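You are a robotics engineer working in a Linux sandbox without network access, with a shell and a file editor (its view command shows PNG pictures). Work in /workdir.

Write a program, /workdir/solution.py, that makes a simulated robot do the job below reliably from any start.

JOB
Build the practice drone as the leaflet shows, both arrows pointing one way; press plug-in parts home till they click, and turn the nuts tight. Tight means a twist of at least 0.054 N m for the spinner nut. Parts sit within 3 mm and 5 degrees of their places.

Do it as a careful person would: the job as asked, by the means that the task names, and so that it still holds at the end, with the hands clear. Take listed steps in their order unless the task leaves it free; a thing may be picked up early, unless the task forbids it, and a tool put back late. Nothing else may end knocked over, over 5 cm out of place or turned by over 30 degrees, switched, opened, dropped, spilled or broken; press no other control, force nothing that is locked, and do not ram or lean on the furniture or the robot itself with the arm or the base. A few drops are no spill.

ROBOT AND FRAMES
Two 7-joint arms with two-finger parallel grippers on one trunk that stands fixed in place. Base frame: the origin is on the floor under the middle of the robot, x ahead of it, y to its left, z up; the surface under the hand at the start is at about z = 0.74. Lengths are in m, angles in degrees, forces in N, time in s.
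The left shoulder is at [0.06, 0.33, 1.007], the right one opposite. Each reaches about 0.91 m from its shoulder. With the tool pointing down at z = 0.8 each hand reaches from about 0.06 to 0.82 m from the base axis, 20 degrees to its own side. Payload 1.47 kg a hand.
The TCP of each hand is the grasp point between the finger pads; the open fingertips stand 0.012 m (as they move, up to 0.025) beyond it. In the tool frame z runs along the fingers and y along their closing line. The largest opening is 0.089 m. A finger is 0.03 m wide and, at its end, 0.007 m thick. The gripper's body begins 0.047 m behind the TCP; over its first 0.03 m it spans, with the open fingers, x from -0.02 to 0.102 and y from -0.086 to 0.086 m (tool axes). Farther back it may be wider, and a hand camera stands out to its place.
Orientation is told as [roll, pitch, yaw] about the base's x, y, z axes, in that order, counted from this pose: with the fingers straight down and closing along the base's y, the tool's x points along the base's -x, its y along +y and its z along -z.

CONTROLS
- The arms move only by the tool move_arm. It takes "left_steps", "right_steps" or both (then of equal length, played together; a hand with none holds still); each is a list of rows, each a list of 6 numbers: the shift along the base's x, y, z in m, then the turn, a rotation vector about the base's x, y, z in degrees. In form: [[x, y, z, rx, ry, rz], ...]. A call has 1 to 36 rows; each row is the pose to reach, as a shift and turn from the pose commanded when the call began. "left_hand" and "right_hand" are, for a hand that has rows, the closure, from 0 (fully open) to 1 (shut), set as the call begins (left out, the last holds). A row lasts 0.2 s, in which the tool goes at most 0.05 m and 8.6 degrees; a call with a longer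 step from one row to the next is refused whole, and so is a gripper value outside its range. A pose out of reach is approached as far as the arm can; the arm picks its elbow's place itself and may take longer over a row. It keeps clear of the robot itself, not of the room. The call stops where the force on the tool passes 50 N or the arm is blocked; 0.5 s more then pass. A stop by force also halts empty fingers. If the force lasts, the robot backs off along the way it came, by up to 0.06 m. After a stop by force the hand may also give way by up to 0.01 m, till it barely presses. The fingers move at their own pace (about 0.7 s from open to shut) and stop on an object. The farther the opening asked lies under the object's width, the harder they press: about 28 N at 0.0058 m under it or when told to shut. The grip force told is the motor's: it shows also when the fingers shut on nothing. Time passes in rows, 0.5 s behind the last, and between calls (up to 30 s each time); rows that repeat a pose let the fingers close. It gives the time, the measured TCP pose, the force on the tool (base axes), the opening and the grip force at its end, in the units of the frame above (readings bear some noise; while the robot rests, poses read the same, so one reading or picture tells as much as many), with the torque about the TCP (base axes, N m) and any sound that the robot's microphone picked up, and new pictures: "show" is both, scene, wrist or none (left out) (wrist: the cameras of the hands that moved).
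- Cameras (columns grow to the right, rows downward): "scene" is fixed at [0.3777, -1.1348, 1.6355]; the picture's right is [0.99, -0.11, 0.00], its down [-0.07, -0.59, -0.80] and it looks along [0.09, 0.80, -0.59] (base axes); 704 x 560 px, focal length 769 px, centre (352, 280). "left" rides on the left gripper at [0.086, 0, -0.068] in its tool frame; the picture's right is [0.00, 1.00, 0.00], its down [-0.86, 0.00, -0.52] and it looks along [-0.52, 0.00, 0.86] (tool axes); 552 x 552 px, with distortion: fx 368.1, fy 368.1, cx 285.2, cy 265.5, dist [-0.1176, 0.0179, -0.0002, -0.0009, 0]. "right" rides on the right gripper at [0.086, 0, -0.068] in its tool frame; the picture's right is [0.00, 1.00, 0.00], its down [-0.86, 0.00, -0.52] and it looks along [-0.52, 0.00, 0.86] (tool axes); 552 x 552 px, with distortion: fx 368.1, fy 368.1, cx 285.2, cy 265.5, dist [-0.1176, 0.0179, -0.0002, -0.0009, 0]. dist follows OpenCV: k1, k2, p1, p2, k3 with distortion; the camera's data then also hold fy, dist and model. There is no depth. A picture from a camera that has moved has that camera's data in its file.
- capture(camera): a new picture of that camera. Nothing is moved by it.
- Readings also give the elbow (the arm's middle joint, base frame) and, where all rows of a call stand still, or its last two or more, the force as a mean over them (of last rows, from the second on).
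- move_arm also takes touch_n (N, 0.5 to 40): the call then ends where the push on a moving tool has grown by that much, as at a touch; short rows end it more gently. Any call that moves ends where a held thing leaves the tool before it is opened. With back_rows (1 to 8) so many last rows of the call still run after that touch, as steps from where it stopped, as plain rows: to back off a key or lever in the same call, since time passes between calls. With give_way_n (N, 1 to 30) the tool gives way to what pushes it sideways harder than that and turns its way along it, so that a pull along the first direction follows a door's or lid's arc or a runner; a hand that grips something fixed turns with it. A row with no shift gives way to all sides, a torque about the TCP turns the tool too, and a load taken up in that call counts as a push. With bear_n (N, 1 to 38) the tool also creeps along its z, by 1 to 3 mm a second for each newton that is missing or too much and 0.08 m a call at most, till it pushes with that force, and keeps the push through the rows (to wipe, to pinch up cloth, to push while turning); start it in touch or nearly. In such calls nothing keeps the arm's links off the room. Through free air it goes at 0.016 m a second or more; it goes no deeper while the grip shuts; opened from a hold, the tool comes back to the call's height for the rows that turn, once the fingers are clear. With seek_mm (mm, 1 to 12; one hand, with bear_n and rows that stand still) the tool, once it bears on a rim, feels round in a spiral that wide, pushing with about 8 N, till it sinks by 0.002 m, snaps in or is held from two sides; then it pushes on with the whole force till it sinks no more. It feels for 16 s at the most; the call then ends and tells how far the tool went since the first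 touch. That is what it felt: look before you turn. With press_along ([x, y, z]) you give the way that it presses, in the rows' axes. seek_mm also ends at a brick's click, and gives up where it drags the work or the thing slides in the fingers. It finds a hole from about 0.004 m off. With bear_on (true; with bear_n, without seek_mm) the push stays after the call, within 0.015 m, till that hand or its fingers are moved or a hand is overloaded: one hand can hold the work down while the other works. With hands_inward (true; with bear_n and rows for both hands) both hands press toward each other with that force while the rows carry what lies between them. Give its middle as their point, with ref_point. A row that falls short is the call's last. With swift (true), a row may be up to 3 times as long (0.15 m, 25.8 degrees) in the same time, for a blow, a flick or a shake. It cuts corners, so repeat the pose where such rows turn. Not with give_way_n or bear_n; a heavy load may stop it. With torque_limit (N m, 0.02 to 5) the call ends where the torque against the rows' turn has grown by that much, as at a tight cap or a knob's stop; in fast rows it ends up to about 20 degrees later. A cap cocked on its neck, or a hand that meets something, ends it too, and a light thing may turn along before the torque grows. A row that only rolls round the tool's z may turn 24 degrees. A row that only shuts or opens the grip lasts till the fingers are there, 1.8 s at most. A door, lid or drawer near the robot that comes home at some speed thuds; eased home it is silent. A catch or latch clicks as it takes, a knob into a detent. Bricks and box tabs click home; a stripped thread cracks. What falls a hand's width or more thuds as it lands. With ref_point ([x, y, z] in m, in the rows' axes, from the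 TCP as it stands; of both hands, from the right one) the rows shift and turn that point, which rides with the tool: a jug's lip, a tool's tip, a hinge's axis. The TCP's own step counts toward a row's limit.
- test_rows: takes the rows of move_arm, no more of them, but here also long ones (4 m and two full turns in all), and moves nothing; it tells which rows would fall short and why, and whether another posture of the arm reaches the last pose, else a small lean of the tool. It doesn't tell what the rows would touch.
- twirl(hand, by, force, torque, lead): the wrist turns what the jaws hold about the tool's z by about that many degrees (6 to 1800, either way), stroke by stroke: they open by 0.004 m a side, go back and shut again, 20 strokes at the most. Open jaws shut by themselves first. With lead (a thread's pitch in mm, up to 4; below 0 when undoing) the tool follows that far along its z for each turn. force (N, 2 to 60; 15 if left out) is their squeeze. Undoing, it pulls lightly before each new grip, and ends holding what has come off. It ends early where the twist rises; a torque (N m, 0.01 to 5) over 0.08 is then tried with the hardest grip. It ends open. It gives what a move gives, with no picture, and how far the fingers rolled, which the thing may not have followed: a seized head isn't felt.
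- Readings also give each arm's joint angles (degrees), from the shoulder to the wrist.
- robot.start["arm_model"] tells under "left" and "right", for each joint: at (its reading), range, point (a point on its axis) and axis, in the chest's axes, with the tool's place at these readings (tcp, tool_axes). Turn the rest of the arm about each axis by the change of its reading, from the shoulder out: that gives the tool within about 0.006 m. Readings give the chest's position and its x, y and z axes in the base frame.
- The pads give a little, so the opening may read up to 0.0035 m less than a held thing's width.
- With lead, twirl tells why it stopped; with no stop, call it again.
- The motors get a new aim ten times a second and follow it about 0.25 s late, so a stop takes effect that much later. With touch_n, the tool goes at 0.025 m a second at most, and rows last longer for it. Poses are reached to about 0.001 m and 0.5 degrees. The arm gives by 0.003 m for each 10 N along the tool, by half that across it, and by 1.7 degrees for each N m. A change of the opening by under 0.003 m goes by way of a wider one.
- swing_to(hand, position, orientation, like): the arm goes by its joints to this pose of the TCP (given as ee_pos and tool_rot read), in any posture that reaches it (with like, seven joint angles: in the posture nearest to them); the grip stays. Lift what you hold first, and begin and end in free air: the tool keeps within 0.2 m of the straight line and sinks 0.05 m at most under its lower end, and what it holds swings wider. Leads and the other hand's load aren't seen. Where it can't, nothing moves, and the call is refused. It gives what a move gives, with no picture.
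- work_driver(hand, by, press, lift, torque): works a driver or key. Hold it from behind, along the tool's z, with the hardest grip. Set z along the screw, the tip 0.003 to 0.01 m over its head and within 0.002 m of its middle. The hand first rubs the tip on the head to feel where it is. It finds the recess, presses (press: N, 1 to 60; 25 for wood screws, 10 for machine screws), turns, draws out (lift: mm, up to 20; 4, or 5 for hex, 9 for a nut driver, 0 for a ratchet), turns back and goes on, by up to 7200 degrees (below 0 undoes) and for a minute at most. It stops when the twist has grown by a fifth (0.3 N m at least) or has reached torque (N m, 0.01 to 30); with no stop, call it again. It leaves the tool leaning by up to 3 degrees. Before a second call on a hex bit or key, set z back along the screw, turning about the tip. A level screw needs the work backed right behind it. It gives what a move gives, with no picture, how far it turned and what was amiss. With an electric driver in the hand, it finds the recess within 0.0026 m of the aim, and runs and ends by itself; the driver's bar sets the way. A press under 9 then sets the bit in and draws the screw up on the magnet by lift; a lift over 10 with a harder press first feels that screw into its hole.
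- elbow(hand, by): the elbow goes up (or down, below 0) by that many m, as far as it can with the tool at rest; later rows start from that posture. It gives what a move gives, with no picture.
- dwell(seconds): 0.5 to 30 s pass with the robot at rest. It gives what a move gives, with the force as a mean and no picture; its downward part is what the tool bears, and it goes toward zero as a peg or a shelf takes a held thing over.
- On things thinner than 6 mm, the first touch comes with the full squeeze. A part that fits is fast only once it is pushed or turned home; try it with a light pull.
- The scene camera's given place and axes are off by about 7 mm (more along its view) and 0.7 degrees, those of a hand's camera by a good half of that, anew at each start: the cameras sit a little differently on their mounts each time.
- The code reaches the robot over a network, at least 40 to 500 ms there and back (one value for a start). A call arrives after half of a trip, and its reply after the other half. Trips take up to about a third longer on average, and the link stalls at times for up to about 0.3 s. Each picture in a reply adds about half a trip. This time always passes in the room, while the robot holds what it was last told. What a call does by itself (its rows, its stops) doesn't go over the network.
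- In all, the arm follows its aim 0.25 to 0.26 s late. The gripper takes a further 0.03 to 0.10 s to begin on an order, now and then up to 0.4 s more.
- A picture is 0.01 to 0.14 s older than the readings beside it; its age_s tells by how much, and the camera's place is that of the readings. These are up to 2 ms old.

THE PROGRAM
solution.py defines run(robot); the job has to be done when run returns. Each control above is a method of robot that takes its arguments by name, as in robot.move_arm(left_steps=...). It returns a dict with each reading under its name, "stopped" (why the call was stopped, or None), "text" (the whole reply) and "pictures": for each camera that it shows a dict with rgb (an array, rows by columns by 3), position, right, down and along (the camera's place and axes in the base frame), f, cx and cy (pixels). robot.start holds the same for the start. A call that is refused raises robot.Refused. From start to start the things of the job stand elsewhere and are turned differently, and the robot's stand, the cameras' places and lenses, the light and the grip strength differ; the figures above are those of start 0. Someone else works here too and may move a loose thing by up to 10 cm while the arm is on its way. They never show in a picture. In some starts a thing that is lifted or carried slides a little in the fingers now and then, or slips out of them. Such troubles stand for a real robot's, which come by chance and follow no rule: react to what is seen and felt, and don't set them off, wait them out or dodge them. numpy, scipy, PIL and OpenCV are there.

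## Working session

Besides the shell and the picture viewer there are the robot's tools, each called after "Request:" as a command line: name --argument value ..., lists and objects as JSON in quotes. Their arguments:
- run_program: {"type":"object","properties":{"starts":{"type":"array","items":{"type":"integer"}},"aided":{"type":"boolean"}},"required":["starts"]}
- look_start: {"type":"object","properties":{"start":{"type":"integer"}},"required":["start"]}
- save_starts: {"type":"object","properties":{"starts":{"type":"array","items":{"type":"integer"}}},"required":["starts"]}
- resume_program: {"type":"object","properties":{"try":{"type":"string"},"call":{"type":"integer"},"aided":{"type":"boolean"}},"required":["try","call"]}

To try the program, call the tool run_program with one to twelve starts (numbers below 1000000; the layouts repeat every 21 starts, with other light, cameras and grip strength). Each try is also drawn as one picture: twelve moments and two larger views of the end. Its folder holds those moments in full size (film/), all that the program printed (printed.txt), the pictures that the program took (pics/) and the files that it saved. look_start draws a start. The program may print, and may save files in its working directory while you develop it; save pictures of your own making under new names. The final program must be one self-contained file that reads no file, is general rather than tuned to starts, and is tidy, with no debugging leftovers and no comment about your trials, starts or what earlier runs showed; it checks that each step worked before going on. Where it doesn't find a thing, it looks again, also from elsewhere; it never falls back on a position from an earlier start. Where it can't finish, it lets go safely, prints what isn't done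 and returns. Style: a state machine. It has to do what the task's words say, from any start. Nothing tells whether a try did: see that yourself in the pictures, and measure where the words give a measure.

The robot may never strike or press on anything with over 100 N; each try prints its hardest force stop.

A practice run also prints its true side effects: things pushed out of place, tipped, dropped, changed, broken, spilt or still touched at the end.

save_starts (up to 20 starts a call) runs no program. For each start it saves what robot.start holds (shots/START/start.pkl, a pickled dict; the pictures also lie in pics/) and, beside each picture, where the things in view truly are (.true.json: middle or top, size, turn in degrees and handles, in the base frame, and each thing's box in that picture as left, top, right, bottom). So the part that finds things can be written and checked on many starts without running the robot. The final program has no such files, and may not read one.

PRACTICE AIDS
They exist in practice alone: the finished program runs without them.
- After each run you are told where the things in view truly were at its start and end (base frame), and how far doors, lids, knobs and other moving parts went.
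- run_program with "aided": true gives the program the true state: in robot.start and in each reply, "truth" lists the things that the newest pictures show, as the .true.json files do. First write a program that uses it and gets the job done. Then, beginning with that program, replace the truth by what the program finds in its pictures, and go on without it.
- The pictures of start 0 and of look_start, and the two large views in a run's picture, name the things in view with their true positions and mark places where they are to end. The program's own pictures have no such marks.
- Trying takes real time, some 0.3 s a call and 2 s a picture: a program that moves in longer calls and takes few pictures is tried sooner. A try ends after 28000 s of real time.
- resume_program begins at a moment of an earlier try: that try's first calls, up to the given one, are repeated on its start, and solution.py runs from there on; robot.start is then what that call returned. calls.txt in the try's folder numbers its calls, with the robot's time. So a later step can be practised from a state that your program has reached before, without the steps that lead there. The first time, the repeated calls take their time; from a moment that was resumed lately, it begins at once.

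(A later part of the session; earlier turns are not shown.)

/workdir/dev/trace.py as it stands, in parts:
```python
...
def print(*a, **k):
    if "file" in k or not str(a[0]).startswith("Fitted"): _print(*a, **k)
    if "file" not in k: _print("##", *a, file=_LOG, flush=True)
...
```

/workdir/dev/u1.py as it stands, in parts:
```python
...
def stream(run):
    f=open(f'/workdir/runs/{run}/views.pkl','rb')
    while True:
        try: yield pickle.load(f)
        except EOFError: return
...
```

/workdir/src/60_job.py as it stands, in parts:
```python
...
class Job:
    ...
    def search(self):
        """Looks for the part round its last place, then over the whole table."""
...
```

```bash
cd /workdir && cut -c1-230 runs/020_start21/printed.txt | head -60; ls runs/020_start21
```

```text
86 seek z99.5 y30 F[1.4 0.6 9. ] Tz-0.04 w15.6 f:551,35,761/180/0 p:804/1/0 m:794/-119/0 n:825/-45/0 pop
88 twirl 900.0  z98.3 y30 F[-0.6 -0.5 -0.1] Tz0.0 w24.9  snap
89 twirl 60.0 as com z98.1 y-30 F[0.4 0.3 0.4] Tz-0.03 w15.5  pop
90 twirl 900.0  z98.2 y-31 F[0.7 0.1 1.3] Tz0.01 w24.7 
91 twirl 311.0 twist  z97.5 y11 F[-0.7 -0.1  0.9] Tz-0.01 w24.7 f:551,37,761/178/0 p:806/-14/0 m:795/-123/0 n:822/-47/0
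95 back z98.8 y33 F[-2.2  1.2  0.2] Tz-0.01 w15.3 f:551,37,761/178/0 p:806/-10/1 m:795/-119/1 n:822/-43/1
97 press nut z97.5 y33 F[-4.2 -0.2 11.3] Tz-0.02 w15.3 f:552,37,761/178/0 p:805/-10/2 m:794/-119/2 n:821/-43/2
101 open z93.0 y-1 F[-1.8  0.4  5.2] Tz-0.02 w19.7 f:552,37,761/178/0 p:805/-40/0 m:794/-119/0 n:821/-43/0 snap
103 press tips z92.9 y-1 F[-2.6 -0.8  9. ] Tz0.03 w19.7 f:552,37,761/178/0 p:805/-40/0 m:794/-119/0 n:821/-43/0
[]
105 up z99.2 y-1 F[ 0.1 -0.8 -0.6] Tz-0.01 w19.7 f:552,37,761/178/0 p:805/-40/0 m:794/-119/0 n:821/-43/0
110 pull -0.43 z103.6 y30 F[ 0.3  0.2 -0.4] Tz-0.01 w15.4 f:552,36,761/178/0 p:810/-40/0 m:799/-119/0 n:825/-43/0 pop
119 undone z98.9 y149 F[-0.6 -1.1 -0.5] Tz0.01 w23.8 f:551,37,761/178/0 p:806/-39/0 m:795/-119/0 n:822/165/0
123 twirl 216.0 twist  z98.5 y49 F[-0.7  0.1 -0.7] Tz-0.02 w24.7 f:551,37,761/178/0 p:806/-42/0 m:795/-123/0 n:822/-48/0
127 back z98.6 y33 F[ 0.1  0.5 -0.6] Tz0.0 w15.4 f:551,37,761/178/0 p:806/-39/0 m:795/-120/0 n:822/-44/0
130 open z99.4 y-0 F[ 0.  -0.4  0. ] Tz0.02 w19.4 f:551,37,761/178/0 p:806/-39/0 m:795/-120/0 n:822/-44/0
132 press tips z92.9 y-0 F[-2.9 -0.8  7.7] Tz-0.04 w19.4 f:551,37,761/178/0 p:805/-39/0 m:794/-120/0 n:821/-44/0 snap
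[]
134 up z99.1 y-0 F[-0.2 -0.5 -0.1] Tz0.01 w19.4 f:552,37,761/178/0 p:805/-39/0 m:794/-120/0 n:821/-44/0
139 pull -0.55 z103.8 y29 F[ 0.4 -0.2 -0.8] Tz0.01 w15.5 f:551,37,761/178/0 p:809/-39/0 m:798/-120/0 n:825/-44/0 pop
148 undone z99.4 y149 F[-0.6  0.8 -0.3] Tz0.04 w23.6 f:552,36,761/178/0 p:806/-36/0 m:795/-118/0 n:822/166/0
152 twirl 216.0 twist  z99.1 y48 F[ 0.7  0.4 -0.2] Tz-0.01 w24.6 f:551,36,761/178/0 p:806/-43/0 m:795/-124/0 n:822/-48/0
156 back z99.1 y33 F[-0.1 -0.2 -0.4] Tz0.0 w15.4 f:551,36,761/178/0 p:807/-39/0 m:796/-121/0 n:823/-45/0
159 open z98.2 y45 F[ 0.1  0.6 -0.2] Tz-0.03 w19.7 f:551,36,761/178/0 p:806/-39/0 m:795/-120/0 n:822/-44/0
161 press tips z92.9 y45 F[-1.9 -0.9  8.7] Tz0.0 w19.9 f:551,36,761/178/0 p:805/-39/0 m:794/-120/0 n:821/-44/0 snap
[]
163 up z98.6 y45 F[ 0.4  0.3 -0.2] Tz0.05 w19.7 f:551,36,761/178/0 p:805/-39/0 m:794/-120/0 n:821/-44/0
168 pull -0.54 z104.1 y30 F[ 0.4  0.7 -0.8] Tz0.01 w15.7 f:550,38,761/178/0 p:810/-39/0 m:799/-120/0 n:826/-44/0 pop
177 undone z99.6 y149 F[-0.1  0.2 -0.3] Tz-0.02 w23.6 f:551,36,761/178/0 p:806/-37/0 m:795/-118/0 n:822/166/0
181 twirl 216.0 twist  z98.5 y48 F[-0.1 -0.5  1.3] Tz-0.01 w25.1 f:551,36,761/178/0 p:806/-40/0 m:795/-124/0 n:822/-48/0
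185 back z98.5 y33 F[ 0.1 -0.8  0.1] Tz0.0 w15.7 f:551,36,761/178/0 p:806/-37/1 m:795/-120/1 n:822/-44/1
188 open z99.6 y90 F[-0.1  0.4  0.5] Tz0.0 w19.7 f:551,36,761/178/0 p:806/-37/0 m:795/-120/0 n:822/-44/0
190 press tips z92.7 y90 F[-0.7 -0.4  8.1] Tz0.0 w20.0 f:551,36,761/178/0 p:805/-37/0 m:794/-120/0 n:821/-44/0 snap
[]
192 up z99.6 y90 F[ 0.2 -0.4 -0.2] Tz0.03 w19.6 f:551,36,761/178/0 p:805/-36/0 m:794/-120/0 n:821/-44/0
197 pull -0.3 z103.6 y29 F[-0.1  0.1  0. ] Tz0.0 w15.5 f:551,36,761/178/0 p:809/-36/0 m:799/-120/0 n:825/-44/0 pop
206 undone z100.0 y150 F[-0.8 -0.7  0.7] Tz-0.01 w23.8 f:549,37,761/178/0 p:806/-35/0 m:795/-118/0 n:822/166/0
210 twirl 216.0 twist  z98.1 y49 F[ 0.6 -0.5 -0.4] Tz0.02 w24.8 f:550,37,761/178/0 p:806/-39/0 m:795/-125/0 n:822/-50/0
214 back z98.4 y33 F[-0.7  0.2  0.1] Tz-0.02 w15.5 f:550,37,761/178/0 p:806/-36/1 m:795/-122/1 n:822/-46/1
217 open z99.8 y-1 F[ 0.2 -0.1 -0.2] Tz-0.01 w19.4 f:550,37,761/178/0 p:806/-36/0 m:795/-122/0 n:822/-46/0
219 press tips z93.1 y-0 F[-2.5 -1.3  8.5] Tz0.02 w19.4 f:550,37,761/178/0 p:805/-36/0 m:794/-122/0 n:821/-46/0 snap
[]
221 up z99.1 y-0 F[-0.5 -1.2  0.1] Tz0.02 w19.4 f:550,37,761/178/0 p:805/-35/0 m:794/-122/0 n:821/-46/0
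226 pull -0.69 z103.1 y29 F[-0.6  0.2 -1.4] Tz0.02 w15.6 f:550,36,761/178/0 p:809/-35/0 m:798/-122/0 n:824/-46/0 pop
235 undone z100.3 y149 F[-0.3 -0.3  0.4] Tz-0.01 w23.6 f:550,36,761/178/0 p:806/-32/0 m:795/-119/0 n:822/165/0
calls.txt
film
film.png
pics
printed.txt
solution.py
trace.txt
views.pkl
```

```bash
cd /workdir && grep -n "Trying again" runs/017_start32/trace.txt | head -3; n=$(grep -n "Trying again: the arm fell" runs/017_start32/trace.txt | head -1 | cut -d: -f1); sed -n "$((n-30)),$((n+40))p" runs/017_start32/trace.txt | cut -c1-200
```

```text
881:## Trying again: the arm fell short
886:## Trying again: the arm fell short
891:## Trying again: the arm fell short
  513 1302.9 r move_2  [674.3  32.1 100.4] y22.9 t1.2 F[ 0.2 -0.3 -0.8] w16.0 J=[ 6 37 -4 78  9]   
  514 1305.3 r move_7 {'touch_n': 7} [674.2  32.5  98.4] y22.8 t1.2 F[ 0.   0.2 -0.2] w16.0 J=[ 6 37 -4 78  9]  the force on the tool changed by as much as was asked 
  515 1306.2 r move_1 {'show': 'wrist'} [674.2  32.5  98.4] y22.8 t1.2 F[0.3 0.3 0.9] w16.0 J=[ 6 37 -4 78  9]   
   TRUTH relatch [('frame', [0.591, 0.158, 0.761], 168.0, 0), ('eller', [0.673, 0.032, 0.805], -11.0, 0), ('motor', [0.673, 0.033, 0.794], -11.0, 0), ('r nut', [0.673, 0.032, 0.821], 77.0, 0)]
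  516 1307.5 r move_3  [673.9  32.1 100.8] y23.4 t1.3 F[ 0.6  0.9 -0.2] w16.0 J=[ 6 38 -4 78  8]   
  517 1309.2 r move_5  [673.9  32.2 100.5] y23.3 t1.2 F[-0.5  1.  -0.5] w16.0 J=[ 6 38 -4 78  8]   {'mean': [0.31, 0.39, 0.1]}
  518 1310.3 r move_2  [674.   32.2 101.1] y24.7 t1.2 F[-0.7  0.3 -0.2] w16.0 J=[ 6 37 -4 78  7]   
  519 1312.7 r move_7 {'touch_n': 7} [674.3  32.4  98.3] y24.7 t1.2 F[0.7 0.  1.2] w16.0 J=[ 6 38 -4 78  7]  the force on the tool changed by as much as was asked 
  520 1313.6 r move_1 {'show': 'wrist'} [674.1  32.1  98.4] y24.7 t1.3 F[-0.1  0.9 -0.2] w16.0 J=[ 6 39 -4 77  7]   
   TRUTH relatch [('frame', [0.591, 0.158, 0.761], 168.0, 0), ('eller', [0.673, 0.032, 0.805], -10.0, 1), ('motor', [0.673, 0.032, 0.794], -9.0, 1), ('r nut', [0.673, 0.032, 0.821], 79.0, 1)]
  521 1315.3 r move_4  [674.   32.6 101. ] y24.7 t1.1 F[-0.7  1.4 -0.2] w16.0 J=[ 6 36 -4 80  7]   
  522 1317.0 r move_5  [674.1  32.4 101.3] y24.7 t1.2 F[ 0.4  1.9 -0.1] w16.0 J=[ 6 36 -4 80  7]   {'mean': [-0.04, 1.45, -0.03]}
  523 1318.0 r move_2  [673.5  32.2 101. ] y26.5 t1.1 F[0.  0.8 0.1] w16.0 J=[ 6 39 -4 78  5]   
  524 1320.2 r move_7 {'touch_n': 7} [673.5  32.3  99.2] y26.5 t0.9 F[-1.3  0.9  4.1] w16.0 J=[ 6 40 -4 77  5]   
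  525 1321.0 r move_1 {'show': 'wrist'} [673.5  32.4  98.7] y26.5 t0.9 F[-0.6  0.5  4.6] w16.0 J=[ 6 40 -5 77  5]   
   TRUTH relatch [('frame', [0.591, 0.158, 0.761], 168.0, 0), ('eller', [0.673, 0.032, 0.805], -8.0, 1), ('motor', [0.673, 0.032, 0.794], -8.0, 1), ('r nut', [0.673, 0.032, 0.821], 80.0, 1)]
  526 1322.6 r move_4  [674.1  31.8  98.5] y25.9 t1.4 F[-1.4  1.6 -0.6] w16.0 J=[ 6 35 -4 80  6]   
  527 1324.3 r move_5  [674.8  31.9 100.2] y25.9 t1.4 F[-1.4  1.2  0.2] w16.0 J=[ 6 35 -4 80  6]   {'mean': [-1.58, 1.35, 0.06]}
  528 1325.4 r move_2  [674.4  32.2  99.7] y27.2 t1.3 F[-0.8  1.9  1.1] w16.0 J=[ 6 33 -4 81  4]   
  529 1327.8 r move_7 {'touch_n': 7} [674.3  32.   98.6] y27.2 t1.3 F[-1.1  1.   0.5] w16.0 J=[ 6 34 -4 80  4]  the force on the tool changed by as much as was asked 
  530 1328.7 r move_1 {'show': 'wrist'} [674.3  32.1  98.6] y27.2 t1.3 F[-0.1  0.7  1.3] w16.0 J=[ 6 34 -5 80  4]   
   TRUTH relatch [('frame', [0.591, 0.158, 0.761], 168.0, 0), ('eller', [0.673, 0.032, 0.805], -8.0, 1), ('motor', [0.673, 0.032, 0.794], -8.0, 1), ('r nut', [0.673, 0.032, 0.821], 80.0, 1)]
  531 1331.2 r move_5  [674.   31.8 102.5] y27.6 t1.3 F[ 0.3  0.5 -2.5] w16.0 J=[ 6 37 -4 79  4]   
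  532 1332.9 r move_5  [674.   31.6 102.3] y27.6 t1.3 F[ 0.2  0.4 -3.4] w16.0 J=[ 6 37 -4 79  4]   {'mean': [-0.2, 0.22, -3.18]}
  533 1344.4 r twirl {'by': 180, 'force': 20, 'torque': 0.08, 'lead': 0.8} [674.2  31.4  99.9] y14.5 t1.3 F[-0.9  0.1  0.2] w24.7 J=[ 4 36 -3 79 16]  the twist at the wrist rose to the torque asked fo
  534 1345.3 r move_1 {'show': 'wrist'} [674.2  31.4  99.9] y14.5 t1.3 F[-0.1 -0.1  0.1] w24.7 J=[ 4 36 -3 79 16]   
   TRUTH twirl [('frame', [0.591, 0.158, 0.761], 168.0, 0), ('eller', [0.673, 0.032, 0.806], -15.0, 0), ('motor', [0.672, 0.032, 0.795], -15.0, 0), ('r nut', [0.672, 0.032, 0.822], 74.0, 0)]
## mode 3 - p p p p p twist 
  535 1346.7 r move_3 {'hand': 0.73} [674.2  31.4  99.9] y14.5 t1.3 F[0.3 0.9 0.1] w24.7 J=[ 4 36 -3 79 16]   
  536 1349.0 r move_10  [673.2  30.2 139.7] y14.5 t1.3 F[0.2 0.1 0.6] w24.7 J=[ 4 25 -2 88 16]   
## Trying again: the arm fell short
recover [spinner nut] real 1633
  537 1349.9 r move_1  [673.1  30.3 139.4] y14.5 t1.3 F[-0.7 -0.2  0.2] w24.7 J=[ 4 25 -2 88 16]   
  538 1351.4 r move_3 {'hand': 0.63} [673.1  30.3 139.4] y14.5 t1.3 F[-0.1  0.   0. ] w32.7 J=[ 4 25 -2 88 16]   
  539 1353.1 r move_10  [672.5  30.4 150.5] y14.5 t1.1 F[-0.1  0.5  0.2] w32.7 J=[ 3 24 -2 88 16]   
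## Trying again: the arm fell short
recover [spinner nut] real 1636
  540 1354.0 r move_1  [672.5  30.4 150.5] y14.5 t1.1 F[-0.4  0.2 -1.2] w32.7 J=[ 3 24 -2 88 16]   
  541 1355.5 r move_3 {'hand': 0.54} [672.5  30.4 150.5] y14.5 t1.1 F[-0.1  1.1 -0.6] w40.5 J=[ 3 24 -2 88 16]   
  542 1356.9 r move_10  [670.7  28.6 159.7] y14.5 t1.2 F[-0.2 -0.6  1. ] w40.5 J=[ 2 19 -1 92 16]   
## Trying again: the arm fell short
recover [spinner nut] real 1640
  543 1357.8 r move_1  [670.6  28.6 160. ] y14.5 t1.2 F[-0.1  0.8  0.2] w40.5 J=[ 2 19 -1 92 16]   
  544 1359.3 r move_3 {'hand': 0.45} [670.6  28.6 160. ] y14.5 t1.2 F[-0.6 -0.4 -0.8] w48.9 J=[ 2 19 -1 92 16]   
  545 1361.2 r move_10  [668.7  28.5 177.5] y14.5 t1.2 F[ 0.7 -0.2 -0.3] w48.9 J=[ 2 22 -1 92 16]   
## Trying again: the arm fell short
recover [spinner nut] real 1643
  546 1362.1 r move_1  [668.6  28.5 177.2] y14.5 t1.1 F[-1.  -0.1 -0.1] w48.9 J=[ 2 22 -1 92 16]   
  547 1363.6 r move_3 {'hand': 0.35} [668.6  28.4 177.2] y14.5 t1.1 F[ 0.4 -0.3 -0.1] w56.8 J=[ 2 22 -1 92 16]   
  548 1365.1 r move_10  [666.9  27.4 187.1] y14.5 t1.2 F[ 0.5 -0.4 -0.8] w56.8 J=[ 2 22 -1 92 16]   
## Trying again: the arm fell short
recover [spinner nut] real 1646
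  549 1366.0 r move_1  [667.   27.3 187.1] y14.5 t1.2 F[-0.4 -0.6  0. ] w56.8 J=[ 2 22 -1 92 16]   
  550 1367.5 r move_3 {'hand': 0.27} [667.   27.4 187.1] y14.5 t1.2 F[ 0.  -0.9 -0.2] w64.5 J=[ 2 22 -1 92 16]   
  551 1368.8 r move_10  [666.5  26.9 191.9] y14.5 t1.2 F[0.9 0.8 0.3] w64.5 J=[ 2 23 -1 92 16]   
## Trying again: the arm fell short
recover [spinner nut] real 1648
  552 1369.6 r move_1  [666.6  26.8 192.1] y14.5 t1.2 F[0.4 0.8 0. ] w64.5 J=[ 2 23 -1 92 16]   
  553 1371.5 r move_3 {'hand': 0.18} [666.6  26.8 192. ] y14.5 t1.2 F[-0.1 -0.2 -0.8] w72.5 J=[ 2 23 -1 92 16]   
  554 1373.0 r move_10  [665.2  25.6 199.3] y14.5 t1.2 F[-0.2  0.   0.3] w72.5 J=[ 2 23 -1 93 16]   
## Trying again: the arm fell short
recover [spinner nut] real 1651
  555 1373.9 r move_1  [665.2  25.6 199.1] y14.5 t1.2 F[-0.5 -0.2  0.3] w72.5 J=[ 2 23 -1 93 16]   
  556 1375.4 r move_3 {'hand': 0.09} [665.2  25.6 199.1] y14.5 t1.2 F[-0.8  0.5  0.5] w80.7 J=[ 2 23 -1 93 16]   
  557 1376.7 r move_10  [664.6  25.4 204.8] y14.5 t1.4 F[-0.7 -0.4  1. ] w80.7 J=[ 2 21 -1 94 16]   
## Trying again: the arm fell short
recover [spinner nut] real 1654
  558 1377.6 r move_1  [664.6  25.4 204.8] y14.5 t1.4 F[ 0.8 -0.9  0.6] w80.7 J=[ 2 21 -1 94 16]   
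  559 1379.1 r move_3 {'hand': 0.04} [664.6  25.4 204.7] y14.5 t1.4 F[ 0.4 -0.4 -0.7] w84.7 J=[ 2 21 -1 94 16]   
  560 1380.6 r move_10  [662.9  24.4 214.2] y14.5 t1.5 F[-0.5  0.1 -0.5] w85.1 J=[ 2 19  0 95 16]   
## Stopped: the arm fell short. Not done: spinner nut on the red arm, spinner nut on the green arm, spinner nut on the blue arm, spinner nut on the yellow arm.
```

```bash
cd /workdir && grep -n "##" runs/017_start24/trace.txt | cut -c1-150; 
```

```text
149:## Fitted: flight controller
195:## Fitted: canopy
212:## Trying again: the battery has moved
236:## Trying again: the battery has moved
299:## Fitted: battery
331:## Trying again: stopped in row 13 (left hand): the held thing left the tool; the commanded pose is now the measured one
355:## Trying again: the red motor has moved
461:## Fitted: red motor on the red arm
508:## Fitted: green motor on the green arm
558:## Fitted: blue motor on the blue arm
606:## Fitted: yellow motor on the yellow arm
655:## Fitted: antenna mast
705:## Fitted: black propeller on the red arm
798:## Fitted: black propeller on the blue arm
811:## Trying again: there is no way to move the orange propeller
836:## Trying again: there is no way to move the orange propeller
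861:## Trying again: there is no way to move the orange propeller
886:## Trying again: there is no way to move the orange propeller
911:## Trying again: there is no way to move the orange propeller
936:## Trying again: there is no way to move the orange propeller
961:## Trying again: there is no way to move the orange propeller
986:## Trying again: there is no way to move the orange propeller
1011:## Stopped: there is no way to move the orange propeller. Not done: orange propeller on the green arm, orange propeller on the yellow arm, spinne
1012:## done 10/16 sim 1461.2 real 1407
```

```bash
cd /workdir && grep -n "##" runs/017_start37/trace.txt | cut -c1-150; 
```

```text
124:## Fitted: flight controller
174:## Fitted: canopy
223:## Fitted: battery
273:## Fitted: red motor on the red arm
320:## Fitted: green motor on the green arm
368:## Fitted: blue motor on the blue arm
417:## Fitted: yellow motor on the yellow arm
466:## Fitted: antenna mast
518:## Fitted: black propeller on the red arm
575:## Fitted: black propeller on the blue arm
625:## Fitted: orange propeller on the green arm
718:## Fitted: orange propeller on the yellow arm
859:## mode 3 - p p p p p twist 
866:## Fitted: spinner nut on the red arm
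890:## Trying again: the fingers met something
929:## Trying again: the fingers met something
1086:## mode 0 - p p p p p 
1093:## Fitted: spinner nut on the green arm
1179:## mode 1 t t t t t t jaws a
1192:## Fitted: spinner nut on the blue arm
1331:## mode 2 p p p p p p twist 
1338:## Fitted: spinner nut on the yellow arm
1343:## The drone is built.
1344:## done 16/16 sim 2391.8 real 3131
```

```bash
cd /workdir && grep -n "find orange" runs/017_start24/trace.txt | cut -c1-190 | head -4; sed -n 706,812p runs/017_start24/trace.txt | cut -c1-170 | grep -v "show': 'wrist" | head -90
```

```text
70:     find orange propeller: ['0.83 [648.6 181.6  16. ] y153.4 t0.0', '0.75 [673.  229.3  16. ] y153.4 t0.0']
809:     find orange propeller: ['0.82 [675.5 185.4  10.6] y133.9 t18.1']
834:     find orange propeller: ['0.82 [675.4 185.4  10.7] y134.0 t18.8']
859:     find orange propeller: ['0.83 [675.4 185.5  10.8] y134.0 t18.7']
choose [black propeller] real 1058
inspect [spinner nut] real 1058
     plan aside direct=False left cost 4 lean 0 w16 from [ 444.1 -155.4    0. ] y5.5 t0.0 to [ 508. -188.    0.] y35.5 t0.0 0.6s
  433 1004.2 l move_20 {'hand': 0.0} [ 450.8 -156.6   95.5] y-52.7 t0.2 F[-0.7  0.2 -0.9] w88.7 J=[ 35  85 -26  61  14]   
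  434 1005.3 l move_2 {'hand': 0.0} [ 446.9 -160.8   95.2] y-51.8 t0.2 F[0.5 0.7 0. ] w88.7 J=[ 34  85 -26  61  15]   
  436 1010.8 l move_20 {'hand': 0.0} [ 416.3 -177.6   96.6] y33.0 t29.2 F[ 0.5 -0.2 -0.1] w88.7 J=[  7  84 -37  65 117]   
  437 1012.4 l move_5 {'hand': 0.0} [ 413.6 -179.5   95.9] y38.2 t30.9 F[-0.1 -0.1 -1.6] w88.7 J=[  6  79 -36  71 120]   
  438 1013.9 l move_4 {'hand': 0.0} [ 413.5 -179.4   85.4] y38.3 t30.9 F[ 0.5 -0.1 -0.1] w88.7 J=[  6  79 -36  70 121]   
     fit/track_frame 0.89 n241 d[ 0.5 -0.1  0. ][ 0.  0. -0.]
     find spinner nut: ['0.74 [ 445.3 -155.1    0. ] y-18.5 t0.0']
     plan aside direct=False left cost 4 lean 0 w16 from [ 445.3 -155.1    0. ] y-18.5 t0.0 to [ 508. -188.    0.] y-18.5 t0.0 0.6s
grasp [spinner nut] real 1072
  440 1017.1 l move_4  [ 413.6 -179.2   97.2] y38.2 t30.8 F[0.2 0.1 1.2] w88.7 J=[  6  79 -36  71 120]   
  441 1021.7 l move_20 {'hand': 0.68} [ 440.8 -158.5   97.3] y-50.8 t4.4 F[-0.1 -1.1  0.5] w27.5 J=[ 34  93 -26  52  17]   
  442 1023.7 l move_7 {'hand': 0.68} [ 445.1 -154.7   96.8] y-63.8 t0.5 F[ 0.3 -0.4 -0.9] w27.5 J=[ 36  87 -27  59   3]   
  443 1026.2 l move_9 {'hand': 0.68} [ 444.6 -155.6   62.6] y-63.8 t0.4 F[-0.5  0.2  0. ] w27.5 J=[ 34  88 -29  56   4]   
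     fit/grasp 0.68 n38 d[-0.1 -0.2  0. ][0. 0. 0.]
  445 1027.9 l move_1  [ 445.7 -154.6   62.6] y-63.8 t0.1 F[0.3 0.9 0.3] w27.5 J=[ 34  88 -29  56   4]   
  446 1031.0 l move_12 {'touch_n': 5} [ 445.  -154.8   26.6] y-63.8 t0.4 F[-0.4  1.   0.4] w27.5 J=[ 32  88 -30  53   5]   
  447 1032.6 l move_4 {'hand': 1.0} [ 445.7 -155.2   27.3] y-63.8 t0.4 F[ 0.2 -0.5 -0.3] w16.1 J=[ 32  88 -30  53   5]   
     fit/grasp 0.84 n32 d[-0.4  0.9  0. ][-0.   0.  -0.1]
  449 1035.8 l move_8  [ 445.3 -154.4   58.6] y-63.8 t0.4 F[-0.4 -0.4  0.1] w16.1 J=[ 34  88 -29  56   4]   
carry [spinner nut] real 1087
     fit/track_held 0.91 n32 d[-0.  0.  0.][-0. -0.  0.]
     fit/track_held 0.91 n32 d[0. 0. 0.][0. 0. 0.]
     fit/track_held 0.90 n30 d[-0.4  0.7 -0.8][-0. -0. -0.]
  451 1039.2 l move_9  [ 445.3 -154.8  102.4] y-63.8 t0.3 F[ 0.3  0.  -0.9] w16.1 J=[ 37  86 -28  61   4]   
  452 1042.2 l move_12  [ 508.2 -188.5  103.1] y-63.7 t0.3 F[-0.3 -0.2  0.8] w16.1 J=[ 33  59 -28  72  -2]   
  453 1044.6 l move_9  [ 508.6 -188.5   60.1] y-63.7 t0.3 F[ 0.1  0.1 -0.8] w16.1 J=[ 32  61 -29  67  -2]   
set_down [spinner nut] real 1098
     fit/track_held 0.88 n32 d[-0.  0.  0.][-0. -0.  0.]
     fit/track_held 0.88 n32 d[0. 0. 0.][0. 0. 0.]
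     fit/track_held 0.90 n30 d[-0.3  0.6 -0.7][-0. -0.  0.]
  455 1047.8 l move_8 {'touch_n': 2.5} [ 508.8 -189.1   32.4] y-63.7 t0.3 F[0.1 0.  0.3] w16.1 J=[ 31  61 -30  65  -1]   
  456 1049.8 l move_7 {'touch_n': 2.5} [ 508.4 -188.4   26.8] y-63.6 t0.3 F[-0.4  1.   2.1] w16.1 J=[ 31  62 -30  64  -1]   
  457 1051.2 l move_3 {'hand': 0.73} [ 508.7 -188.4   25.8] y-63.6 t0.3 F[ 0.3  0.  -0.3] w24.0 J=[ 31  62 -30  64  -1]   
  458 1053.8 l move_10  [ 508.1 -188.9   75.6] y-63.7 t0.3 F[ 0.2 -0.5  0.1] w24.0 J=[ 31  60 -28  69  -2]   
choose [spinner nut] real 1105
inspect [black propeller] real 1106
     plan fit direct=True left cost 21 lean 0 w16 from [697.5 277.6  16. ] y153.2 t0.0 to [456.1 -96.3  60.5] y82.4 t0.0 0.1s
  459 1055.5 l move_4  [ 508.5 -189.2   87.7] y-63.6 t0.2 F[ 0.2  0.2 -0.5] w24.0 J=[ 32  60 -28  70  -2]   
  460 1060.3 l move_20 {'hand': 0.0} [693.5 216.9 126.9] y-11.8 t0.1 F[0.5 0.3 0. ] w88.7 J=[ 23  77 -17  65   8]   
  461 1062.3 l move_7 {'hand': 0.0} [721.4 275.5 133.6] y-4.5 t0.1 F[0.  0.4 0.5] w88.7 J=[ 20  68 -16  69   8]   
  463 1067.9 l move_20 {'hand': 0.0} [695.  241.1 130.4] y79.8 t29.1 F[ 0.9 -0.2 -0.3] w88.7 J=[ -6  76 -27  68 108]   
  464 1069.6 l move_5 {'hand': 0.0} [693.2 239.4 128.9] y85.1 t31.1 F[-0.6  0.6  0.2] w88.7 J=[ -8  71 -26  73 112]   
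     find black propeller: ['0.77 [697.1 277.8  16. ] y153.4 t0.0']
     plan fit direct=True left cost 21 lean 0 w16 from [697.1 277.8  16. ] y153.4 t0.0 to [456.1 -96.3  60.5] y82.4 t0.0 0.1s
grasp [black propeller] real 1117
  466 1076.1 l move_20 {'hand': 0.68} [697.1 270.3  97.7] y-7.5 t5.6 F[ 0.2 -0.1 -0.4] w27.5 J=[ 22  89 -17  50   8]   
  467 1078.3 l move_8 {'hand': 0.68} [697.6 277.2  90.3] y-26.9 t0.3 F[-0.1  0.7  0.1] w27.5 J=[ 24  81 -19  60 -11]   
  468 1080.3 l move_7 {'hand': 0.68} [697.1 276.4  65.4] y-26.8 t0.2 F[-0.8 -1.2 -0.1] w27.5 J=[ 24  82 -20  57 -11]   
     fit/grasp 0.87 n224 d[ 0.3 -0.1  0. ][0. 0. 0.]
  470 1082.1 l move_1  [697.2 277.6  65.8] y-26.9 t0.4 F[0.3 0.1 0.5] w27.5 J=[ 24  81 -20  58 -11]   
  471 1084.3 l move_8 {'touch_n': 5} [697.  278.1  44.5] y-26.8 t0.5 F[-1.2  0.1 -0.4] w27.5 J=[ 23  81 -20  56 -11]   
  472 1085.9 l move_4 {'hand': 1.0} [697.1 278.1  44.7] y-26.8 t0.4 F[-0.1 -0.5  0. ] w15.9 J=[ 23  81 -20  56 -11]   
     fit/grasp 0.65 n230 d[ 0.9 -0.4  0. ][-0.   0.   0.3]
  474 1089.1 l move_8  [696.7 277.7  76.3] y-26.8 t0.4 F[-1.  -0.5 -0.3] w15.9 J=[ 26  80 -21  59 -11]   
carry [black propeller] real 1131
     fit/track_held 0.58 n231 d[-0. -0.  0.][ 0.  0. -0.]
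     fit/track_held 0.58 n230 d[ 0.   0.  -0.7][0. 0. 0.]
     fit/track_held 0.73 n229 d[-0.7  0.3 -1.1][-0.2 -0.4  0. ]
  476 1092.8 l move_11  [696.8 277.5 143.8] y-26.8 t0.4 F[-0.4  0.3  0.6] w15.9 J=[ 26  76 -18  67 -12]   
  477 1097.5 l move_20  [471.2 -76.1 143.2] y-93.3 t0.2 F[-0.6  0.3  0.6] w15.9 J=[ 46  97 -27  61 -32]   
  478 1099.1 l move_5  [455.9 -96.8 143.2] y-97.5 t0.3 F[ 0.2 -0.3  0.5] w15.9 J=[ 47  96 -28  62 -33]   
  479 1101.1 l move_7  [456.3 -96.5 120.8] y-97.5 t0.3 F[0.1 0.2 0.6] w15.9 J=[ 45  97 -29  59 -32]   
line_up [black propeller] real 1142
     fit/track_held 0.56 n231 d[-0.  0.  0.][-0.  0. -0.]
     fit/track_held 0.59 n230 d[ 0.   0.  -0.5][0. 0. 0.]
     fit/track_held 0.65 n230 d[ 0.1  0.8 -1.2][ 0.1 -0.   0. ]
     fit/track_frame 0.91 n181 d[-0.2 -0.   0. ][ 0.  0. -0.]
insert [black propeller] real 1144
  481 1103.5 l move_4  [456.1 -94.4 110.3] y-98.0 t0.4 F[ 0.2 -0.6  1. ] w15.9 J=[ 45  98 -30  58 -32]   
  482 1107.1 l move_15 {'touch_n': 3} [456.4 -95.6  88.8] y-98.0 t0.3 F[0.8 0.3 0.7] w15.9 J=[ 43  98 -31  56 -31]   
  483 1108.0 l move_1  [456.4 -95.6  89. ] y-98.0 t0.3 F[0.  0.6 0.5] w15.9 J=[ 43  98 -31  56 -31]   
  484 1109.4 l move_3 {'hand': 0.73} [457.2 -94.8  89.3] y-98.0 t0.3 F[-0.7  1.  -0.1] w24.9 J=[ 43  98 -31  56 -31]   
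  485 1112.0 l move_10  [456.7 -95.  139.7] y-98.0 t0.3 F[0.6 0.7 0.6] w24.9 J=[ 47  96 -29  62 -33]   
check [black propeller] real 1153
     fit/track_frame 0.96 n249 d[-0.1 -0.   0. ][0. 0. 0.]
     fit/seen_at_seat 0.84 n182 d[ 0.8  0.9 -1.4][ 0.   0.  -0.5]
## Fitted: black propeller on the blue arm
choose [black propeller] real 1154
inspect [orange propeller] real 1154
     plan fit direct=True left cost 62 lean 30 w16 from [648.6 181.6  16. ] y153.4 t0.0 to [ 666.  -124.4   60.5] y82.4 t0.0 0.0s
  487 1118.0 l move_20 {'hand': 0.0} [668.6 171.  133.8] y-15.9 t0.4 F[-0.1  0.3  0. ] w88.9 J=[ 24  81 -17  64   8]   
  488 1119.0 l move_2 {'hand': 0.0} [672.5 175.5 133.5] y-14.5 t0.4 F[-0.9  0.4 -0.4] w88.9 J=[ 24  80 -17  64   9]   
  490 1124.5 l move_20 {'hand': 0.0} [640.5 146.3 130.6] y70.4 t29.4 F[ 0.4  0.3 -0.7] w88.9 J=[  1  87 -33  66 114]   
  491 1126.1 l move_5 {'hand': 0.0} [638.1 144.3 129.7] y75.8 t31.2 F[-0.3  0.8  0. ] w88.9 J=[  0  83 -32  71 118]   
     fit/track_frame 0.84 n330 d[-0.2 -0.2  0. ][0.  0.  0.2]
     find orange propeller: ['0.82 [675.5 185.4  10.6] y133.9 t18.1']
     plan fit direct=False None 0.2s
```

```bash
cd /workdir && sed -n 859,935p runs/017_start37/trace.txt | cut -c1-190; cat dev/u1.py
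```

```text
## mode 3 - p p p p p twist 
  522 1360.2 l move_3 {'hand': 0.73} [415.9  31.9 103.4] y-118.9 t0.4 F[-0.5  0.3  0.8] w25.3 J=[ 36 127 -10  44 -72]   
  523 1363.0 l move_10  [416.   32.2 153.6] y-118.9 t0.3 F[0.4 0.2 0.1] w25.3 J=[ 37 124  -4  52 -76]   
check [spinner nut] real 1658
  524 1364.0 l move_1 {'show': 'wrist'} [415.9  32.4 153.1] y-118.9 t0.4 F[0.1 0.1 0.4] w25.3 J=[ 37 124  -4  52 -76]   
     fit/track_frame 0.71 n293 d[-0.4  0.5  0. ][ 0.   0.  -0.3]
     fit/seen_at_seat 0.91 n32 d[-0.3  0.   1.4][ 0.   0.  -0.6]
## Fitted: spinner nut on the red arm
choose [spinner nut] real 1659
inspect [spinner nut] real 1659
     plan fit direct=True right cost 11 lean 0 w16 from [367.1  51.5   0. ] y3.5 t0.0 to [498.3 229.1  69.5] y-97.4 t0.0 0.2s
  525 1367.5 l move_11  [416.4  32.5 219.8] y-118.9 t0.4 F[ 0.  -0.3  0. ] w25.3 J=[ 37 118   0  62 -79]   
  526 1370.9 l swing  [331.1 599.9 310. ] y44.8 t0.1 F[0.1 0.1 0.1] w25.3 J=[ -1 122   0  76   0]   
  527 1376.6 r move_20 {'hand': 0.0} [ 356.2 -178.   168.7] y-21.7 t0.4 F[0.6 0.6 0.3] w88.8 J=[ 42 148  23  57  30]   
  528 1380.0 r move_13 {'hand': 0.0} [372.2  50.   95.9] y-8.7 t0.4 F[ 0.  -0.4 -0.1] w88.8 J=[ 56 121 -28  48  79]   
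  529 1381.0 r move_1 {'show': 'wrist'} [372.2  49.7  95.9] y-8.7 t0.4 F[-0.7 -0.2 -0.8] w88.8 J=[ 56 121 -28  48  79]   
  530 1384.8 r move_14 {'hand': 0.0} [328.1  58.3  92.3] y-9.0 t30.7 F[-0.3 -0.3  0.1] w88.8 J=[ 46 132 -61  47 120]   
  531 1386.3 r move_3 {'hand': 0.0} [328.3  58.2  85.7] y-9.1 t30.7 F[ 0.7 -0.1  0.2] w88.8 J=[ 46 132 -62  47 122]   
  532 1387.3 r move_1 {'show': 'wrist'} [328.2  58.1  85.7] y-9.1 t30.7 F[-0.5 -0.5  0.2] w88.8 J=[ 46 132 -62  47 122]   
     fit/track_frame 0.72 n377 d[ 0.6 -0.   0. ][0.  0.  0.1]
     find spinner nut: ['0.71 [367.4  51.1   0. ] y44.8 t0.0']
     plan fit direct=True right cost 11 lean 0 w16 from [367.4  51.1   0. ] y44.8 t0.0 to [498.6 229.   69.5] y-52.3 t0.0 0.2s
grasp [spinner nut] real 1678
  533 1390.8 r move_7  [327.9  57.6 112.7] y-9.0 t30.7 F[0.5 0.7 0.2] w88.8 J=[ 48 132 -56  47 116]   
  534 1395.7 r move_20 {'hand': 0.68} [356.3  52.3 112.3] y90.1 t11.8 F[-0.4  0.7  0. ] w27.9 J=[ 70 132 -20  34 -27]   
  535 1399.3 r move_14 {'hand': 0.68} [372.6  47.9 112.3] y150.1 t0.2 F[0.6 0.3 0.5] w27.9 J=[ 71 120 -38  55 -73]   
  536 1402.0 r move_10 {'hand': 0.68} [372.3  47.9  62.6] y150.1 t0.2 F[-0.5 -0.4  3. ] w27.9 J=[ 63 121 -44  50 -69]   
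  537 1403.0 r move_1 {'show': 'wrist'} [372.2  47.5  62.1] y150.1 t0.2 F[-1.8  0.7  2.2] w27.6 J=[ 63 121 -44  50 -69]   
     fit/grasp 0.89 n37 d[ 0.6 -0.3  0. ][ 0.  0. -0.]
  538 1404.3 r move_1  [372.   48.1  61.6] y149.5 t0.1 F[-0.3 -1.3  2.2] w27.6 J=[ 63 121 -44  50 -69]   
  539 1405.7 r move_12 {'touch_n': 5} [371.8  48.2  61.3] y149.6 t0.1 F[ 0.  -0.3  0.8] w27.6 J=[ 62 121 -44  50 -69]  the force on the tool changed by as much as was asked 
## Trying again: the fingers met something
recover [spinner nut] real 1695
  540 1406.7 r move_1  [371.7  48.3  61.2] y149.6 t0.1 F[0.2 0.  0.8] w27.6 J=[ 62 121 -44  50 -69]   
  541 1408.3 r move_3 {'hand': 0.59} [371.7  48.3  61.2] y149.6 t0.1 F[-0.4  0.8 -0.3] w35.6 J=[ 62 121 -44  50 -69]   
  542 1411.1 r move_10  [371.5  48.9 111.1] y149.6 t0.2 F[-0.7 -0.6  0. ] w35.6 J=[ 70 120 -38  54 -73]   
  543 1414.8 r move_14  [372.8  48.7 219.9] y149.6 t0.2 F[-0.1  0.1 -0.1] w35.6 J=[ 84 112 -26  68 -80]   
  544 1418.3 r swing  [ 330.6 -600.   310.1] y-44.7 t0.1 F[-0.1  0.3  0.4] w35.6 J=[  0 122   0  76   0]   
  545 1423.2 r move_20 {'hand': 0.0} [ 387.9 -167.7  251.1] y-9.1 t35.8 F[-1.  -0.5  0.3] w88.5 J=[ 47 158  24  38  24]   
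  546 1427.3 r move_13 {'hand': 0.0} [419.3  65.  219.4] y10.0 t55.0 F[0.  0.6 0.2] w88.5 J=[ 91 141  25   4  38]   
  547 1428.4 r move_1 {'show': 'wrist'} [419.4  65.  219.4] y10.0 t55.0 F[-0.5 -0.6  0.7] w88.5 J=[ 91 141  25   4  38]   
  548 1431.2 r elbow {'by': 0.2} [419.2  65.2 219.3] y9.9 t55.0 F[-0.3 -0.9 -0.3] w88.5 J=[ 81 134 -78  27 114]   
  549 1436.1 r move_20 {'hand': 0.0} [468.  134.2 235. ] y92.0 t17.8 F[-0.4  0.6 -0.1] w88.5 J=[ 79  92 -42  64 -21]   
  550 1439.3 r move_12 {'hand': 0.0} [492.  166.5 240.7] y130.4 t0.3 F[-0.5 -0.4  0.1] w88.5 J=[ 67  52 -50  95 -62]   
  551 1440.4 r move_1 {'show': 'wrist'} [491.6 166.6 240.6] y130.4 t0.3 F[-0.7  0.4  0.4] w88.5 J=[ 67  52 -50  95 -62]   
     fit/track_frame 0.88 n807 d[-0.1 -0.3  0. ][ 0.   0.  -0.2]
choose [spinner nut] real 1721
inspect [spinner nut] real 1721
     plan fit direct=True left cost 30 lean 0 w16 from [367.4  51.1   0. ] y44.8 t0.0 to [498.9 228.8  69.5] y-142.5 t0.0 0.1s
  552 1444.2 r swing  [ 330.4 -599.7  310.3] y-45.0 t0.2 F[ 0.4  0.1 -0.2] w88.5 J=[ -1 122   0  77   0]   
  553 1449.1 l move_20 {'hand': 0.0} [361.6 186.7 150. ] y-20.2 t0.2 F[ 1.2  0.9 -0.5] w88.8 J=[ 31 151  16  51  -7]   
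  554 1452.7 l move_10 {'hand': 0.0} [371.5  46.9  95. ] y-42.5 t0.2 F[-1.2  0.4  0.2] w88.8 J=[ 43 138  -4  40   3]   
  555 1453.7 l move_1 {'show': 'wrist'} [371.6  46.9  95.1] y-42.5 t0.2 F[-0.1  0.6  0.6] w88.8 J=[ 43 138  -4  40   3]   
  556 1458.6 l move_20 {'hand': 0.0} [330.8  40.6  92.3] y16.6 t30.8 F[0.7 0.2 0. ] w88.8 J=[ 85 151 -14  25  90]   
  557 1459.9 l move_2 {'hand': 0.0} [329.3  39.7  93. ] y18.1 t31.3 F[0.3 0.3 0.1] w88.8 J=[ 85 151 -14  25  92]   
  558 1461.3 l move_3 {'hand': 0.0} [329.7  40.   84.9] y17.9 t31.3 F[-0.6 -0.2 -0.2] w88.8 J=[ 89 151 -14  24  93]   
  559 1462.3 l move_1 {'show': 'wrist'} [329.6  39.9  85. ] y17.9 t31.3 F[ 0.5 -0.3  0.4] w88.8 J=[ 89 151 -14  24  92]   
     fit/track_frame 0.68 n364 d[-0.2  0.4  0. ][0. 0. 0.]
     find spinner nut: ['0.57 [367.   51.4   0. ] y-30.4 t0.0', '0.56 [386.3  18.   23.9] y77.3 t90.0']
     plan fit direct=True left cost 30 lean 0 w16 from [367.   51.4   0. ] y-30.4 t0.0 to [498.6 229.2  69.5] y142.6 t0.0 0.2s
grasp [spinner nut] real 1736
  560 1465.0 l elbow {'by': 0.2} [330.1  40.2  84.8] y17.9 t31.3 F[-1.  -0.4 -0.6] w88.8 J=[ 84 148 -47  33 116]   
  561 1467.2 l move_7  [329.8  40.3 111.9] y17.9 t31.3 F[0.1 0.  0.6] w88.8 J=[ 67 149 -33  33 104]   
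  562 1472.0 l move_20 {'hand': 0.68} [346.5  46.2 111.9] y-84.8 t15.4 F[-0.8  0.3  0.3] w27.6 J=[-17 150  18  27 -58]   
  563 1476.6 l move_19 {'hand': 0.68} [361.5  51.9 112. ] y179.7 t0.2 F[ 1.  -0.6  0.9] w27.6 J=[ -16  139   -1   42 -137]   
  564 1479.4 l move_10 {'hand': 0.68} [361.1  51.5  64.3] y179.7 t0.4 F[-1.8  0.5  5. ] w27.6 J=[ -16  141    3   33 -140]   
  565 1480.5 l move_1 {'show': 'wrist'} [361.1  51.7  63.9] y179.7 t0.4 F[-1.1  0.2  3.7] w27.6 J=[ -16  141    3   33 -140]   
     fit/grasp 0.72 n36 d[ 0.  -0.4  0. ][0. 0. 0.]
  566 1481.8 l move_1  [361.4  51.6  63.9] y179.7 t0.0 F[-1.9 -0.6  3.1] w27.6 J=[ -16  141    3   34 -140]   
  567 1483.2 l move_13 {'touch_n': 5} [361.6  51.4  63.6] y179.5 t0.1 F[-1.1  0.8  1.8] w27.6 J=[ -15  141    3   34 -140]  the force on the tool changed by as much as was asked 
## Trying again: the fingers met something
recover [spinner nut] real 1754
  568 1484.2 l move_1  [362.1  51.6  63.5] y179.4 t0.1 F[-3.   0.4  2.2] w27.6 J=[ -15  141    3   34 -140]   
  569 1485.8 l move_3 {'hand': 0.59} [362.5  51.7  62.8] y179.4 t0.1 F[0.4 0.  0.3] w35.6 J=[ -15  141    3   34 -140]   
  570 1488.7 l move_10  [361.8  50.7 114.2] y179.4 t0.1 F[ 0.  -0.1 -0.5] w35.6 J=[ -15  139    0   43 -138]   
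  571 1492.1 l move_13  [362.1  51.4 220.3] y179.4 t0.1 F[ 0.4  0.8 -0.3] w35.6 J=[ -13  129   -3   61 -136]   
  572 1495.8 l swing  [329.8 600.2 310.6] y45.0 t0.1 F[0.5 0.8 0.1] w35.6 J=[ -1 122   0  77   0]   
from lib import *
def stream(run):
    f=open(f'/workdir/runs/{run}/views.pkl','rb')
    while True:
        try: yield pickle.load(f)
        except EOFError: return
if __name__=='__main__':
    run=sys.argv[1];lo,hi=int(sys.argv[2]),int(sys.argv[3]);pat=sys.argv[4]
    for d in stream(run):
        if lo<=d['n']<=hi:
            t=d['truth']
            items=t if isinstance(t,list) else t
            print(d['n'],[x for x in items if re.search(pat,str(x))][:6] if isinstance(t,list) else str(t)[:600])
```

```bash
cd /workdir/dev && cat > u4.py <<'E'
from u1 import *
run=sys.argv[1];pat=sys.argv[2]
last={}
for d in stream(run):
    for t in d['truth'] or []:
        if re.search(pat,t['name']):
            key=t['name']; v=(tuple(np.round(t['centre'],3)),t['yaw'],t['tilt'])
            seen=last.setdefault(key,[])
            if not any(np.linalg.norm(np.array(v[0])-s[0])<.003 and abs(v[1]-s[1])<5 for s in seen):
                seen.append(v); print(d['n'],key,*np.array(v[0]),v[1:])
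E
python u4.py 017_start24 "orange prop"; sed -n 655,706p ../runs/017_start24/trace.txt | cut -c1-150 | grep -v "fit/" | head -30
```

```text
4 orange propeller 0.673 0.229 0.761 (-27.0, 0)
4 orange propeller 0.649 0.181 0.761 (-27.0, 0)
261 orange propeller 0.652 0.179 0.77 (-27.0, 24)
267 orange propeller 0.675 0.184 0.755 (-46.0, 18)
## Fitted: antenna mast
choose [antenna mast] real 1008
inspect [black propeller] real 1008
     plan fit direct=True left cost 22 lean 0 w16 from [721.5 325.9  16. ] y153.3 t0.0 to [693.7  86.   60.5] y82.5 t0.0 0.1s
  405 940.5 r move_11  [491.2   6.3 221.3] y37.2 t0.4 F[ 0.5 -0.3 -1.1] w46.5 J=[ 40  99 -13  67   9]   
  406 942.2 r swing  [ 328.2 -600.8  310.8] y-45.0 t0.5 F[ 0.2  0.6 -0.2] w46.5 J=[ -1 123   0  76   0]   
  407 947.6 l move_20 {'hand': 0.0} [675.2 371.9 165.5] y7.3 t0.2 F[-0.4 -0.2 -1.1] w89.0 J=[ 17  84 -10  65  10]   
  408 949.8 l move_8 {'hand': 0.0} [745.3 325.8 135.4] y-0.7 t0.4 F[-0.2  0.2 -0.8] w89.0 J=[ 17  57 -14  73   6]   
  409 950.6 l move_1 {'show': 'wrist'} [745.3 325.9 135.7] y-0.6 t0.4 F[1.3 0.3 0.5] w89.0 J=[ 17  57 -14  73   6]   
  410 955.3 l move_20 {'hand': 0.0} [721.8 289.1 130.5] y84.3 t29.4 F[-0.1 -1.1  0.1] w89.0 J=[ -8  68 -24  70 106]   
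  411 956.9 l move_5 {'hand': 0.0} [720.8 287.  128.8] y89.6 t31.1 F[ 0.6  0.8 -0.6] w89.0 J=[-10  62 -24  76 110]   
  412 957.7 l move_1 {'show': 'wrist'} [720.8 286.8 129. ] y89.6 t31.1 F[ 0.3  0.2 -0.9] w89.0 J=[-10  62 -24  76 110]   
     find black propeller: ['0.79 [721.4 326.1  16. ] y153.4 t0.0']
     plan fit direct=True left cost 22 lean 0 w16 from [721.4 326.1  16. ] y153.4 t0.0 to [693.7  86.   60.5] y82.5 t0.0 0.1s
grasp [black propeller] real 1022
  413 963.5 l move_20 {'hand': 0.68} [721.6 317.7  98.7] y-1.6 t6.7 F[-0.4  0.4  0.5] w27.6 J=[ 20  83 -17  52   9]   
  414 965.9 l move_9 {'hand': 0.68} [721.4 325.3  90. ] y-26.8 t0.3 F[-0.4 -0.6 -0.7] w27.6 J=[ 24  72 -20  63 -16]   
  415 967.9 l move_7 {'hand': 0.68} [721.5 326.5  65.7] y-26.7 t0.3 F[-0.5 -0.7 -0.1] w27.6 J=[ 23  73 -21  60 -16]   
  416 968.7 l move_1 {'show': 'wrist'} [721.5 326.5  65.7] y-26.7 t0.3 F[ 0.4 -0.1 -0.6] w27.6 J=[ 23  73 -21  60 -16]   
  417 969.7 l move_1  [721.7 326.6  65.8] y-26.7 t0.2 F[-0.3  0.   1. ] w27.6 J=[ 23  73 -20  61 -16]   
  418 971.9 l move_8 {'touch_n': 5} [720.9 325.5  44.4] y-26.7 t0.2 F[-0.1 -0.4  0.6] w27.6 J=[ 23  73 -21  59 -16]   
  419 973.5 l move_4 {'hand': 1.0} [720.9 325.5  44.5] y-26.7 t0.2 F[ 0.  -0.3  0.3] w16.1 J=[ 23  73 -21  59 -16]   
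  420 974.5 l move_1 {'show': 'wrist'} [720.9 325.5  44.5] y-26.7 t0.2 F[ 0.9 -0.6 -0.4] w16.1 J=[ 23  73 -21  59 -16]   
  421 977.6 l move_8  [721.9 325.3  76.4] y-26.7 t0.2 F[-0.5 -0.5 -0.4] w16.1 J=[ 23  72 -20  62 -16]   
carry [black propeller] real 1037
  422 978.4 l move_1 {'show': 'wrist'} [721.9 325.3  76.4] y-26.7 t0.2 F[ 0.1  0.7 -0.7] w16.1 J=[ 23  72 -20  62 -16]   
  423 981.1 l move_10  [721.8 325.3 128.5] y-26.7 t0.2 F[ 0.1  0.1 -0.5] w16.1 J=[ 24  69 -18  68 -17]   
  424 985.5 l move_19  [693.4  86.7 128. ] y-97.3 t0.1 F[ 0.5 -1.   0.6] w16.1 J=[ 36  61 -30  74 -63]   
  425 986.8 l move_3  [693.3  86.6 119.5] y-97.3 t0.1 F[ 0.5  0.  -0.6] w16.1 J=[ 36  62 -30  73 -63]   
line_up [black propeller] real 1047
```

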